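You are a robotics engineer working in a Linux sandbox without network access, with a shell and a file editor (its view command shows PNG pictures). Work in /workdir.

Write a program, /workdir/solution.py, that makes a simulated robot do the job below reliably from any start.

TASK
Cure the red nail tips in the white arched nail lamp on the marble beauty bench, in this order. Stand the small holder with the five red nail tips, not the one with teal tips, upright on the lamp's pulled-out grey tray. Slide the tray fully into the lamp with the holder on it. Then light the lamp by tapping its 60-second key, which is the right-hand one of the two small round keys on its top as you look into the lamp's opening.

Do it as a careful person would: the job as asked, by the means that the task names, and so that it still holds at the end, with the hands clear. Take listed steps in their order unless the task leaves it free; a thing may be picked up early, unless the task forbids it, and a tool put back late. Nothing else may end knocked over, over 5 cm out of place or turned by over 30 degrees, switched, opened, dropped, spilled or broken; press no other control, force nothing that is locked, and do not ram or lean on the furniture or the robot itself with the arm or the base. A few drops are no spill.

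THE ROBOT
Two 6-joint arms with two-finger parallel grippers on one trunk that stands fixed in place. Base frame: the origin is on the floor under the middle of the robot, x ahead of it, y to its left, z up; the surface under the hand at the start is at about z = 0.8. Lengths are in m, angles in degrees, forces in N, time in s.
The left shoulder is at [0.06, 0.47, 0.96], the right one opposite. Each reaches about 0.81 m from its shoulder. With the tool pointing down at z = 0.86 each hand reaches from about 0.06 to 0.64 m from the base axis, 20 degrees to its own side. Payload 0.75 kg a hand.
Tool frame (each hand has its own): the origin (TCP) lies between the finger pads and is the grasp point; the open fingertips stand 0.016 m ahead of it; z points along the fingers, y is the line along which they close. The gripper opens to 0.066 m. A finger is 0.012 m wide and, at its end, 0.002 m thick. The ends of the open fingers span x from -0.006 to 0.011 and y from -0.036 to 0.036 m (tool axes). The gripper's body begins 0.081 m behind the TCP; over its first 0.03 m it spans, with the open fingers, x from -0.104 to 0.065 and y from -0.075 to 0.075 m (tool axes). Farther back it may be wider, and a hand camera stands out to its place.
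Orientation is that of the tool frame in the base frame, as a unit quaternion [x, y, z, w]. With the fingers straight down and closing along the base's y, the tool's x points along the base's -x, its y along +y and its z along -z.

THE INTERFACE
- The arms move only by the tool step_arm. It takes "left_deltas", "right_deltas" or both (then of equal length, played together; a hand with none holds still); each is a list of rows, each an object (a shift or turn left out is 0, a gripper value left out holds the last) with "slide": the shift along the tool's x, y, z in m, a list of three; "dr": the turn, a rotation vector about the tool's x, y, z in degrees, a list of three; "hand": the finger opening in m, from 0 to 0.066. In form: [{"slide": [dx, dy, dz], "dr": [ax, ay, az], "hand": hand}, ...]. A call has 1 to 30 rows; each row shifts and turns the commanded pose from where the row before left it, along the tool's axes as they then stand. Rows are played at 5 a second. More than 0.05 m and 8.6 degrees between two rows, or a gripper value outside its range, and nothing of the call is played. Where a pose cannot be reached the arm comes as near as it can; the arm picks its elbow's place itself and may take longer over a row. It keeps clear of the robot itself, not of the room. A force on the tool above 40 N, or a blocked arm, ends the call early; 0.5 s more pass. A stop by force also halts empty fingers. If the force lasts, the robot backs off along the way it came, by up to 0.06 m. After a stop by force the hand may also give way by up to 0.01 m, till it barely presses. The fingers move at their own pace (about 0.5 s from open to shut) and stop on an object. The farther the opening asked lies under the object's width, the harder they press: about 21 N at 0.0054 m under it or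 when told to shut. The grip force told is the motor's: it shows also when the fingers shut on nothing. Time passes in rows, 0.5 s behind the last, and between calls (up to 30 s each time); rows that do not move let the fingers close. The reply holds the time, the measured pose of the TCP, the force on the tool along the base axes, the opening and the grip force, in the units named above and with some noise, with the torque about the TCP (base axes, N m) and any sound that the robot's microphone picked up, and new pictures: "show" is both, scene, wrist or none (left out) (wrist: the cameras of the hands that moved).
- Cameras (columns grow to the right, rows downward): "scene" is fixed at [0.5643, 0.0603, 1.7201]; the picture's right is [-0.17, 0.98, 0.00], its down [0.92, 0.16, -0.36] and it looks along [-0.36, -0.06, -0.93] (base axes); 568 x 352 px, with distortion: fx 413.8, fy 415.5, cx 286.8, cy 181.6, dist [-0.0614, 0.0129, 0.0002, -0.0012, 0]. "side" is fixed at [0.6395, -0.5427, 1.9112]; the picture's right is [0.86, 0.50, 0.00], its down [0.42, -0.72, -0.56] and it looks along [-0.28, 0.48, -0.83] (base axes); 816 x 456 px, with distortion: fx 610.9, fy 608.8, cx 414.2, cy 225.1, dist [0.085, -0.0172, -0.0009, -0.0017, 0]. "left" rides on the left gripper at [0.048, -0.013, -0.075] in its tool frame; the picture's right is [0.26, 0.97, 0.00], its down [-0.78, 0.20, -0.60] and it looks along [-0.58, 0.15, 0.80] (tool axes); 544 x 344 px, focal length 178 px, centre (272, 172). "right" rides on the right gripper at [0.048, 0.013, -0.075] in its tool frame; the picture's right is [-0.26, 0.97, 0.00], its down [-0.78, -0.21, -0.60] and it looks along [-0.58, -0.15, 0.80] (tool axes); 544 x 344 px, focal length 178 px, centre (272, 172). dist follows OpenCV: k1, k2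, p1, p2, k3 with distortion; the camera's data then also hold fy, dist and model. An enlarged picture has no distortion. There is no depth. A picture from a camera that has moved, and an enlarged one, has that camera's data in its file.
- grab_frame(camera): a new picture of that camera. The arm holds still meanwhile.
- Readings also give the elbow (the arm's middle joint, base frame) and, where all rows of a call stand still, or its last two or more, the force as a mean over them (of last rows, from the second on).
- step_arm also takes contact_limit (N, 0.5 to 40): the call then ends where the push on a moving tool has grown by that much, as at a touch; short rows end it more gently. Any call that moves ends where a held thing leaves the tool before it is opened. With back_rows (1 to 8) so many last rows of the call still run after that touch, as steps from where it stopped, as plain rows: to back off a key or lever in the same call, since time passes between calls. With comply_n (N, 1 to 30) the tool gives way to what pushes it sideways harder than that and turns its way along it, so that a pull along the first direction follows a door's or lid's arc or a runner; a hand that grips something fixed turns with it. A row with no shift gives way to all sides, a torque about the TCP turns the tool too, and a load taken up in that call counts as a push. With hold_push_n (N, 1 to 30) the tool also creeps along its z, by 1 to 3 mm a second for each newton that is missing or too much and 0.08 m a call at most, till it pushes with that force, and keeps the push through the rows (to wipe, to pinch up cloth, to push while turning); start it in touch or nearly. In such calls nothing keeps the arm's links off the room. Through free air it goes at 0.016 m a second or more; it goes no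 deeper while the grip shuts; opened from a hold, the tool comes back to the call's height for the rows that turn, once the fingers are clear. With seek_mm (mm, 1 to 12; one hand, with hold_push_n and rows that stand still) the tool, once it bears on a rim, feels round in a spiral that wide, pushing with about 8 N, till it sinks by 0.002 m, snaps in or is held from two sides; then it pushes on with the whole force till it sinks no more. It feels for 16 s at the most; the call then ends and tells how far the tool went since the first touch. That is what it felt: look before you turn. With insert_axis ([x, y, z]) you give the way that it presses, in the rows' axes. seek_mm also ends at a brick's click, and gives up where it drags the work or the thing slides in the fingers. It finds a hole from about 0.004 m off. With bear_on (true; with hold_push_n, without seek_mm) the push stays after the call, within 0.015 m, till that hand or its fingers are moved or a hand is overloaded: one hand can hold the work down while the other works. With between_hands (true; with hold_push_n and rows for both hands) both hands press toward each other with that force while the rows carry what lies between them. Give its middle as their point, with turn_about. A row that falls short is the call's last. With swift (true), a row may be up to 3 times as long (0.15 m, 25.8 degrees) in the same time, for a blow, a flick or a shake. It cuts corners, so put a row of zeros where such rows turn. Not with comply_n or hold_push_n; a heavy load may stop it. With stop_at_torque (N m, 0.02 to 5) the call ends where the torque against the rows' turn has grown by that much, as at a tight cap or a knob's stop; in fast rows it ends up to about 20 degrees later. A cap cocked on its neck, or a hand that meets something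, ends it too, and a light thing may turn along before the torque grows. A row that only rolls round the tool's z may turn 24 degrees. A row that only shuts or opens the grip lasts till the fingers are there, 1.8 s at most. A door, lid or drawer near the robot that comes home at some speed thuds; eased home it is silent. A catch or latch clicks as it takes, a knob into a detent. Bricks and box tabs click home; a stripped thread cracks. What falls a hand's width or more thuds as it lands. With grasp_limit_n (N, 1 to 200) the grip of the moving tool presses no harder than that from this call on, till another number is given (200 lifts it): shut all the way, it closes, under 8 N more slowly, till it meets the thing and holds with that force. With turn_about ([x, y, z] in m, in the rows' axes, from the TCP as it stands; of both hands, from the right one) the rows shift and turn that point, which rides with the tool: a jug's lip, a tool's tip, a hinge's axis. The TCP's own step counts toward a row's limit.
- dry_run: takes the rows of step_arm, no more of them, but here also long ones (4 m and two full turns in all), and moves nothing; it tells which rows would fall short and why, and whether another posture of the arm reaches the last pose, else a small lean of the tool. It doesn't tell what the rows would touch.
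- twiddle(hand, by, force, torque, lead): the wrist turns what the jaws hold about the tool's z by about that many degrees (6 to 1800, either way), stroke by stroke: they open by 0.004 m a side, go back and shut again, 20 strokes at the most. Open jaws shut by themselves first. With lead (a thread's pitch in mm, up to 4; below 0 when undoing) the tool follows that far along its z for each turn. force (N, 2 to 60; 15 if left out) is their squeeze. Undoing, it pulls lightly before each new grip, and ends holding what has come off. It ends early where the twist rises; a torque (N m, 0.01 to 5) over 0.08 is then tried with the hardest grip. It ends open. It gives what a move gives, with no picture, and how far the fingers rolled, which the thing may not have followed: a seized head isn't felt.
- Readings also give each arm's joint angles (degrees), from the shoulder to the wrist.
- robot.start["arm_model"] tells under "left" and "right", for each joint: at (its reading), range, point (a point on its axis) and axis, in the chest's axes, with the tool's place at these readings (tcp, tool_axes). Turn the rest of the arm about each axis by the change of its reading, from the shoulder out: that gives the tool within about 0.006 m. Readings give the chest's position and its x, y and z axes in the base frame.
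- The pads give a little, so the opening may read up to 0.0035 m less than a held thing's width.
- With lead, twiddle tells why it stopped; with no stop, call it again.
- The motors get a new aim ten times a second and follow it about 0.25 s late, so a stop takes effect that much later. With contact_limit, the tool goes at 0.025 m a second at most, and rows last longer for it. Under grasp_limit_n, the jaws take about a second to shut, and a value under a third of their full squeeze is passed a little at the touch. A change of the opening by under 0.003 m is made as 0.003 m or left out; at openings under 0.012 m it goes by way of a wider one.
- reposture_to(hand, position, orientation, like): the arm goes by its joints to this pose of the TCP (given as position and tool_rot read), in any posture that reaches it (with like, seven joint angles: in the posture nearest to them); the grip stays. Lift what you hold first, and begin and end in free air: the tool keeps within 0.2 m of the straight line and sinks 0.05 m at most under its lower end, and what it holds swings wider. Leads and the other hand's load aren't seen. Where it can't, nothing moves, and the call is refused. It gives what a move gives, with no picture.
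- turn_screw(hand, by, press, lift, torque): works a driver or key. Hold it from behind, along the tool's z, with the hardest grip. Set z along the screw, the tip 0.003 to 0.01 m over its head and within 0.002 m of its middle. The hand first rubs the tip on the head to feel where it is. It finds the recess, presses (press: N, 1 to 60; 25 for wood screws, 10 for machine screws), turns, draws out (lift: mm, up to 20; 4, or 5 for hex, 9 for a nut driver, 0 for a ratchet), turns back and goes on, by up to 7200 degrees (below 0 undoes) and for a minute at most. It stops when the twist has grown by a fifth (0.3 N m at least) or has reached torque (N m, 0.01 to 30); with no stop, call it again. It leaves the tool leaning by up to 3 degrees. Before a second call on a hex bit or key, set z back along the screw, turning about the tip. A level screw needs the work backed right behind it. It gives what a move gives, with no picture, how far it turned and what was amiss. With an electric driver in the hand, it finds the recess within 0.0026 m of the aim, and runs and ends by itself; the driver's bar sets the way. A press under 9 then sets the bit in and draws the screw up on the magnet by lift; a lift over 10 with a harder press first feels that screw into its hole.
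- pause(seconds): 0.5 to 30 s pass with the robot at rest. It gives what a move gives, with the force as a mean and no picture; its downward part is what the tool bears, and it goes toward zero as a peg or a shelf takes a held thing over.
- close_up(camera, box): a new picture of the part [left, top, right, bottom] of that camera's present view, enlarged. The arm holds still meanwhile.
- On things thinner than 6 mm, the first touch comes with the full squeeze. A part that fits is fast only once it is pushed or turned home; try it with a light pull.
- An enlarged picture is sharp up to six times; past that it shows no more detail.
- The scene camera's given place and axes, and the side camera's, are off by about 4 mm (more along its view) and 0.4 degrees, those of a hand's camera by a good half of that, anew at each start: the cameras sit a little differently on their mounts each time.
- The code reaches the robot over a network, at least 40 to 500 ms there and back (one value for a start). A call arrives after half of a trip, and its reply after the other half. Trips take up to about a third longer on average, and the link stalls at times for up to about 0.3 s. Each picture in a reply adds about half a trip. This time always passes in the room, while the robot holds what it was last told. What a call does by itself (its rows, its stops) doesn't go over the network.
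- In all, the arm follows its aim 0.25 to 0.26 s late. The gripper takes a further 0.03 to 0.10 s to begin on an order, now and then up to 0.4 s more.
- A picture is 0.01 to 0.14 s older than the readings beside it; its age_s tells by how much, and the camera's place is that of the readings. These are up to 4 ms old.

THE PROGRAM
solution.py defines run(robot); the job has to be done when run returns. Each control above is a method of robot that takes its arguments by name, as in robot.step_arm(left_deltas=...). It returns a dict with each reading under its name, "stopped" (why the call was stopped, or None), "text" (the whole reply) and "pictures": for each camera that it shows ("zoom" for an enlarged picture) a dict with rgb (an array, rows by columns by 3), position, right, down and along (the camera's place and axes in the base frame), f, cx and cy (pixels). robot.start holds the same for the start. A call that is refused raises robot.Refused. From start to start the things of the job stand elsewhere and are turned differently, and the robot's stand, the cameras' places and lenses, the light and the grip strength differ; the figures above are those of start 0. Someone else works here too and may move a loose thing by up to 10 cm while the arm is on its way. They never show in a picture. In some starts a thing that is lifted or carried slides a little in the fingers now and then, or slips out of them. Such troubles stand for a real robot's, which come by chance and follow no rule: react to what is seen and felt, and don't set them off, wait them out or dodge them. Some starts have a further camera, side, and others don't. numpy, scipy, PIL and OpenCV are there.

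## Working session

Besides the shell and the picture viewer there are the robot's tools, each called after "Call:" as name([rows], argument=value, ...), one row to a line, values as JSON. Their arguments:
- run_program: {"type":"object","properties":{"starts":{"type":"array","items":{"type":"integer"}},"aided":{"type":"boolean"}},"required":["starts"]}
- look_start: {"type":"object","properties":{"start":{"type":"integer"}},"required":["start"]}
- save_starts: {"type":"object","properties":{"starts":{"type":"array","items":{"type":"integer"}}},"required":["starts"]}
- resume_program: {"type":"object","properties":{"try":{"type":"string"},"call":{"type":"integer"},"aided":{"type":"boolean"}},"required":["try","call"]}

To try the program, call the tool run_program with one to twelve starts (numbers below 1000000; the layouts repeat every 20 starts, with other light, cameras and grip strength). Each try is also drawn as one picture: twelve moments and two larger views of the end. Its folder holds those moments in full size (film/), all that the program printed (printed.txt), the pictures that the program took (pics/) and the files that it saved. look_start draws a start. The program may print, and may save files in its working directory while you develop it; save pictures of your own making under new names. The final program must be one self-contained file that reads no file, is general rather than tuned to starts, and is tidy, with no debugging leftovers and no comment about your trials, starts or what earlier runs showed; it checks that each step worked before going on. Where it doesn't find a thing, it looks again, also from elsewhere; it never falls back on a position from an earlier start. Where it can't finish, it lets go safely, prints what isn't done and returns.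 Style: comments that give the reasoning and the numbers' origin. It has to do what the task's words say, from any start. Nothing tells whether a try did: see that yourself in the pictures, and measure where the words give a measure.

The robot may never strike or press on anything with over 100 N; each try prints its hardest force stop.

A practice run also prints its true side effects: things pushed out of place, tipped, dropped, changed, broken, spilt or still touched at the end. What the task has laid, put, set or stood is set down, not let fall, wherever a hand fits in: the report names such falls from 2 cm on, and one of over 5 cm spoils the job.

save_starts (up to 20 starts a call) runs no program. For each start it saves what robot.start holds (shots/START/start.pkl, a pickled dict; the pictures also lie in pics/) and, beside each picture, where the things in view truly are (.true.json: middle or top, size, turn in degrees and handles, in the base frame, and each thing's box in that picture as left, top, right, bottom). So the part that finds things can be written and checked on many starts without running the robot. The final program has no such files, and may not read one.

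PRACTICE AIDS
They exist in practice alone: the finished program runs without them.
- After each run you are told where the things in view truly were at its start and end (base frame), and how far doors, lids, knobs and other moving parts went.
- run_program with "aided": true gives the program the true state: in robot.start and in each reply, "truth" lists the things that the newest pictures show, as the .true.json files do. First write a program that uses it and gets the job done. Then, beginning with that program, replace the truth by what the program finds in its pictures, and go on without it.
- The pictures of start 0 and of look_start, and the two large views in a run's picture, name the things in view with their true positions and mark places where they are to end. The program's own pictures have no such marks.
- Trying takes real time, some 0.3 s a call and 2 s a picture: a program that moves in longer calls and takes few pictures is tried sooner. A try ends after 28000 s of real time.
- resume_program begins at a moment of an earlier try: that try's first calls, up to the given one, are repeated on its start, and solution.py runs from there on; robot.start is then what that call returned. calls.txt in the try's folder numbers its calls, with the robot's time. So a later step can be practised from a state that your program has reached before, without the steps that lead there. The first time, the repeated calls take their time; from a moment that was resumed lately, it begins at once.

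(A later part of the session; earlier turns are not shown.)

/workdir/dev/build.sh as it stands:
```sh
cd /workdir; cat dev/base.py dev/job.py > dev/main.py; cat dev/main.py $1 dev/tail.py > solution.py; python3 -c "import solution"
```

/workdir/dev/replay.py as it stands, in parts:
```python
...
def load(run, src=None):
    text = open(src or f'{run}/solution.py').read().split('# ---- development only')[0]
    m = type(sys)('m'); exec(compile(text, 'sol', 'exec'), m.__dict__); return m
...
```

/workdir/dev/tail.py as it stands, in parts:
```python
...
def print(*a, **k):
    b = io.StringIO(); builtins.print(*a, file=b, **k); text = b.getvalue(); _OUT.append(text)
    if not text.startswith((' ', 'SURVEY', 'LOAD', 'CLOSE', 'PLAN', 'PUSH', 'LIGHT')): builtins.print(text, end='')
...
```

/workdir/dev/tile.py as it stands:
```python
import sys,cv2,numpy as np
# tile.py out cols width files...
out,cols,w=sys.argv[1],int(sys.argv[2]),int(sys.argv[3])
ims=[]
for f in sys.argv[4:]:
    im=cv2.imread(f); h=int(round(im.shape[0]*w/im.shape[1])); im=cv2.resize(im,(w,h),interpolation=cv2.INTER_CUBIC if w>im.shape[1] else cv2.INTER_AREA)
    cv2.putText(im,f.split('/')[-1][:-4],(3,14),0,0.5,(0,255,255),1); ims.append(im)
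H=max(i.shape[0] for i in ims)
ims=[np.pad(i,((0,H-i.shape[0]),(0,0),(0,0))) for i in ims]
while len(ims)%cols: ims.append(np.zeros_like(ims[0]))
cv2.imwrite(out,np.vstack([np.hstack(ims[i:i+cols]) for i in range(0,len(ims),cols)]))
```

View /workdir/runs/016_start30/film.png

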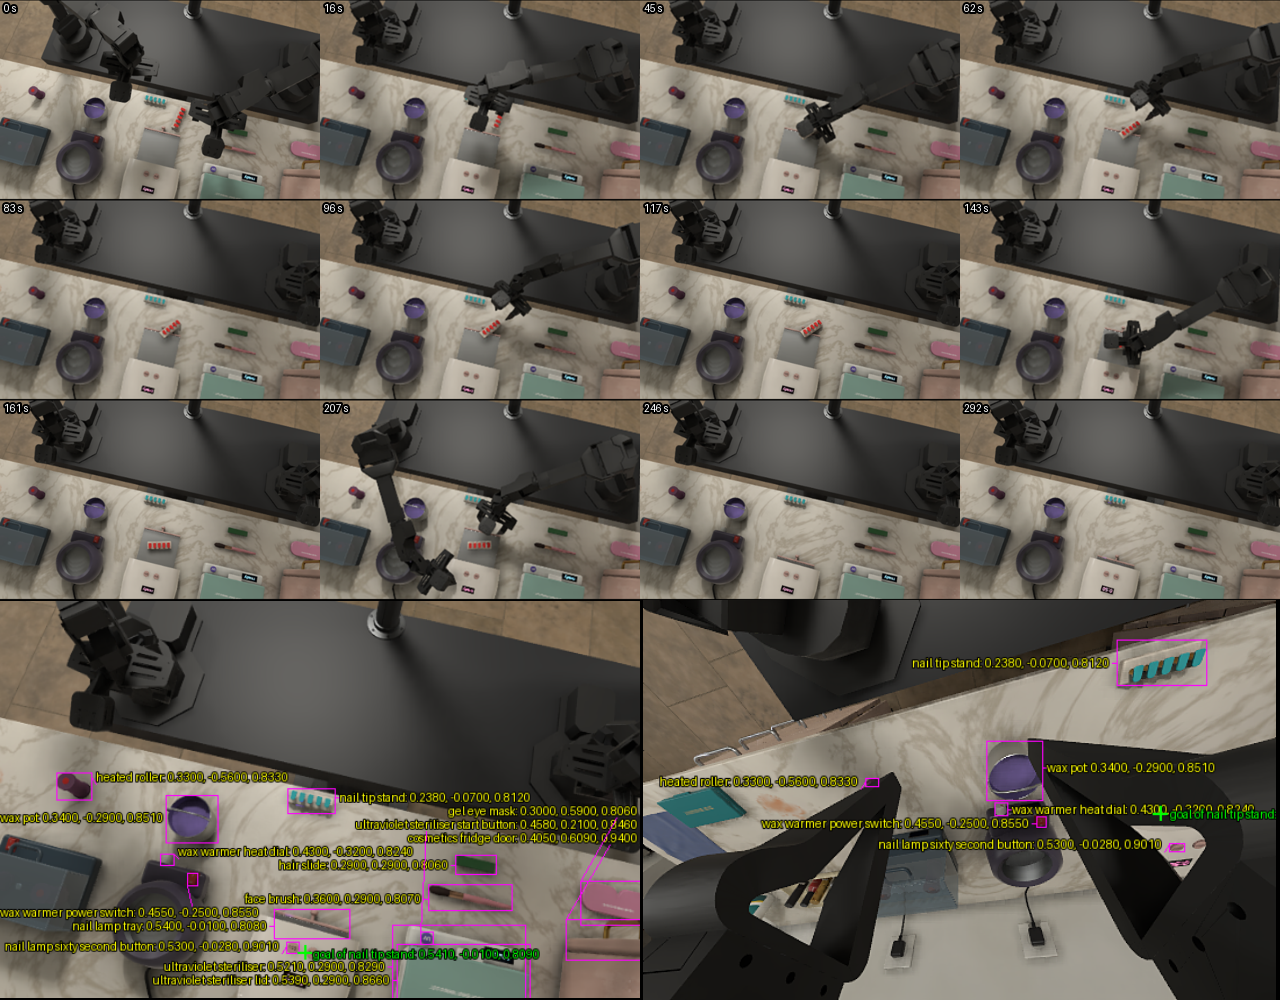

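```bash
cd /workdir && grep -n -B8 -A3 "held thing" runs/014_start14/debug.txt | cut -c1-200 | head -30; python3 dev/tile.py /tmp/t.png 2 816 runs/016_start30/fit024.jpg runs/016_start30/fit036.jpg runs/016_start30/fit048.jpg runs/016_start30/fit050.jpg; python3 - <<'EOF'
import pickle
L = pickle.load(open('/workdir/runs/016_start30/log.pkl','rb'))
for i in (57,59,82,84,108,110):
    n,k,r = L[i]
    print(i, n, {a: r.get(a) for a in ('time','left_finger_gap','left_finger_force','stopped')})
print(L[59][2]['text'])
EOF
```

```text
24-    mv c27 r t29.3 to [277.9 -64.  813.9] miss [-2.  -1.7 -0.5] F [3.5, 1.3, 5.5] el 110 wr 38 gap 0.05 
25-    mv c28 r t30.0 to [277.9 -64.  813.9] miss [0.9 0.2 1.6] F [2.5, 3.2, 3.9] el 110 wr 39 gap 0.05 
26-  fit#11 c29 red seen 1.00 match 0.93 [ 0.9 -0.  -0.3] [-0.2 -0.5 -0.1]
27-    mv c30 r t31.4 to [275.9 -59.4 805.7] miss [ 1.4  0.6 -0.7] F [2.0, -1.1, 5.4] el 110 wr 37 gap 0.05 
28-    mv c31 r t32.2 to [275.4 -58.1 803. ] miss [-1.7 -3.8 -2.5] F [-7.7, -10.7, 5.9] el 110 wr 36 gap 0.05 
29-    mv c32 r t33.2 to [275.4 -58.1 803. ] miss [-0.2  0.5  0.1] F [1.0, 3.3, 3.5] el 110 wr 37 gap 0.05 
30-  fit#12 c34 red seen 0.94 match 0.83 [0.7 0.4 0.3] [ 0.1 -0.6  0.3]
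31-  fit#13 c34 red seen 0.94 match 0.83 [0.7 0.4 0.3] [ 0.1 -0.6  0.3]
32:    mv c35 r t36.8 to [277.4 -59.9 843.7] miss [ 0.7 -2.3  2.1] F [1.7, 3.5, 0.3] el 108 wr 42 gap 0.0 stopped in row 5 (right hand): the held thing left the tool; the commanded pose is now the mea
33:Looking again: the right arm was stopped (stopped in row 5 (right hand): the held thing left the tool; the commanded pose is now the measured one).
34-    mv c38 r t40.7 to [276.7 -57.4 974.2] miss [-2.9 -0.1 -9.4] F [2.9, 5.5, -0.5] el 96 wr 62 gap 0.0 
35-  fit#14 c41 pink seen 1.00 match 1.00 [2.  0.3 3.5] [ 0.7 -1.4 -0. ]
36-  fit#15 c42 pink seen 1.00 match 0.99 [-0.3 -0.1  0. ] [0. 0. 0.]
57 step_arm {'time': 74.8, 'left_finger_gap': 0.031, 'left_finger_force': 27.0, 'stopped': None}
59 step_arm {'time': 77.1, 'left_finger_gap': 0.0, 'left_finger_force': 19.9, 'stopped': 'stopped in row 3 (left hand): the held thing left the tool; the commanded pose is now the measured one'}
82 step_arm {'time': 105.9, 'left_finger_gap': 0.031, 'left_finger_force': 27.0, 'stopped': None}
84 step_arm {'time': 108.3, 'left_finger_gap': 0.0, 'left_finger_force': 21.1, 'stopped': 'stopped in row 3 (left hand): the held thing left the tool; the commanded pose is now the measured one'}
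108 step_arm {'time': 138.8, 'left_finger_gap': 0.031, 'left_finger_force': 26.8, 'stopped': None}
110 step_arm {'time': 140.6, 'left_finger_gap': 0.031, 'left_finger_force': 27.0, 'stopped': None}
time: 77.1
left_position: [0.3291, 0.0211, 0.8604]
left_tool_rot: [0.317, 0.894, -0.019, 0.315]
left_ft_force: [1.0, -1.7, 1.8]
left_wrist_torque: [0.12, 0.03, 0.17]
left_finger_gap: 0.0
left_finger_force: 19.9
left_joint angles: [68.4, 27.4, 0.0, 99.0, -47.1, 35.6, 64.2]
left_elbow: [0.1302, 0.292, 1.1989]
right_position: [0.2037, -0.3502, 1.083]
right_tool_rot: [0.003, 1.0, -0.005, -0.004]
right_ft_force: [1.5, 0.5, -0.4]
right_wrist_torque: [0.02, 0.01, -0.04]
right_finger_gap: 0.066
right_finger_force: 0.1
right_joint angles: [39.9, -31.9, 0.0, 114.9, -0.1, 97.8, 40.1]
right_elbow: [-0.0231, -0.5389, 1.246]
left joints allow a turn about the tool's z of: [240.0, -110.0]
chest position: [0.0, 0.0001, 0.9601]
chest axes: [[1.0, 0.0, 0.0], [0.0, 1.0, 0.0], [0.0, 0.0, 1.0]]
stopped in row 3 (left hand): the held thing left the tool; the commanded pose is now the measured one
```

View /tmp/t.png

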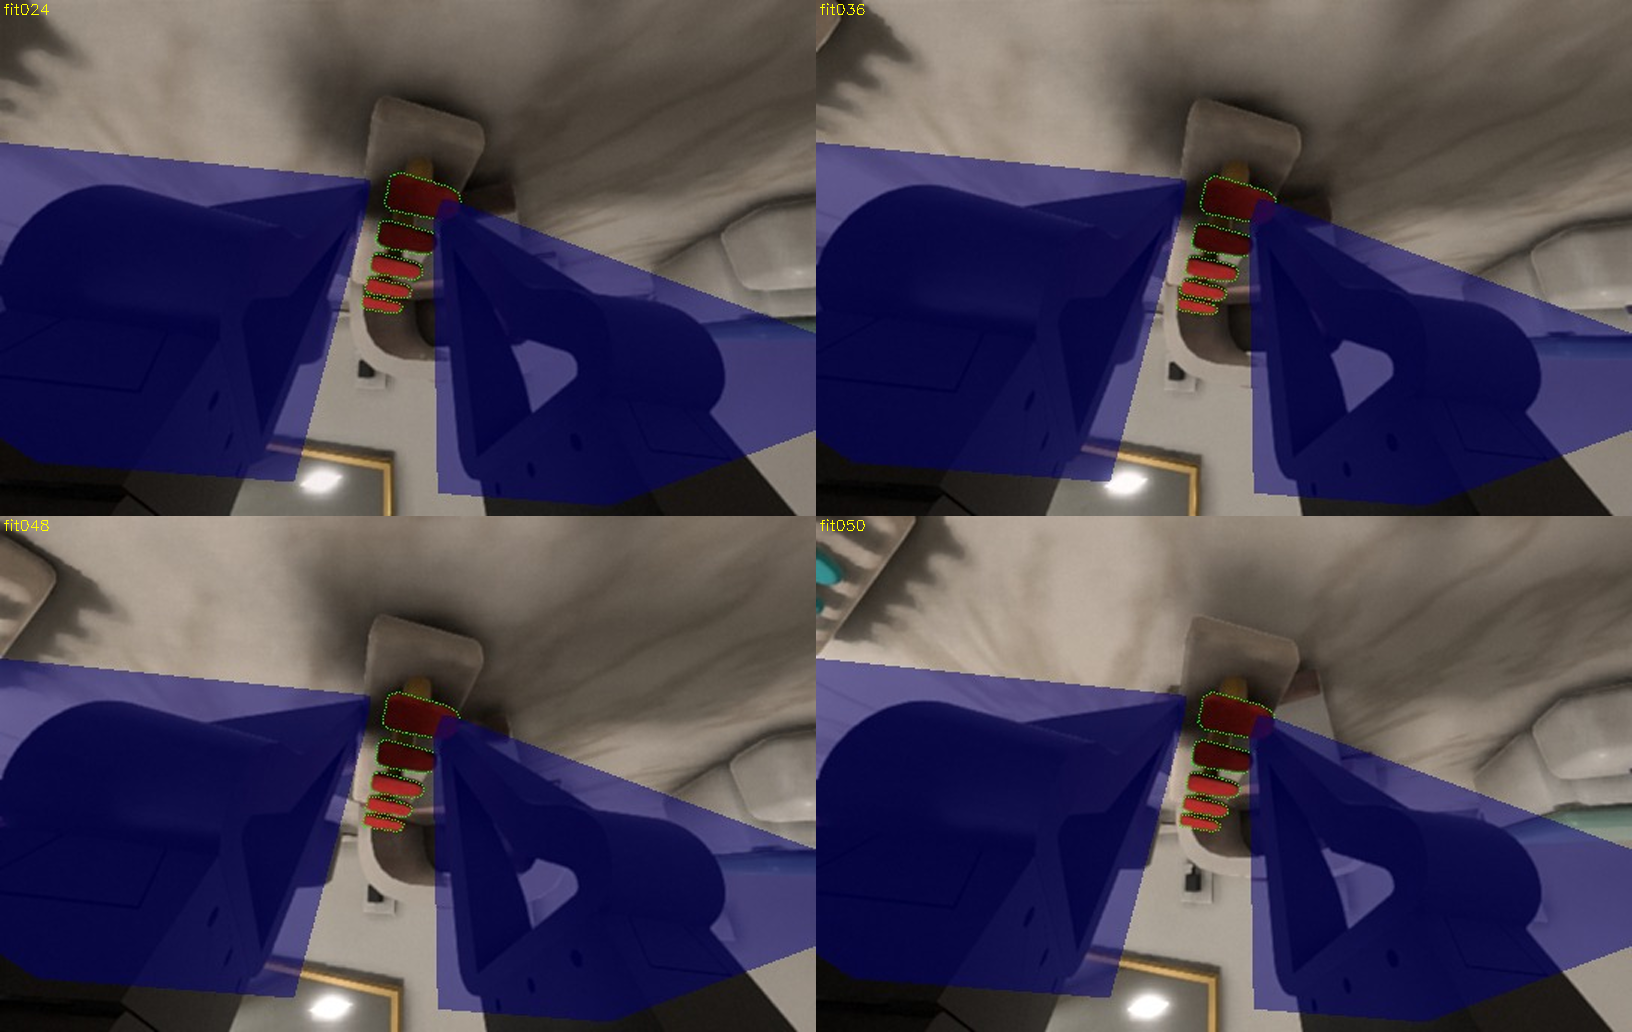

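```bash
cd /workdir && sh dev/build.sh && grep -c DROPPED solution.py; tail -3 solution.py
```

```text
0
    except Exception: print(traceback.format_exc())
    pickle.dump(_LOG, open('log.pkl', 'wb'))
    open('debug.txt', 'w').write(''.join(_OUT))
```

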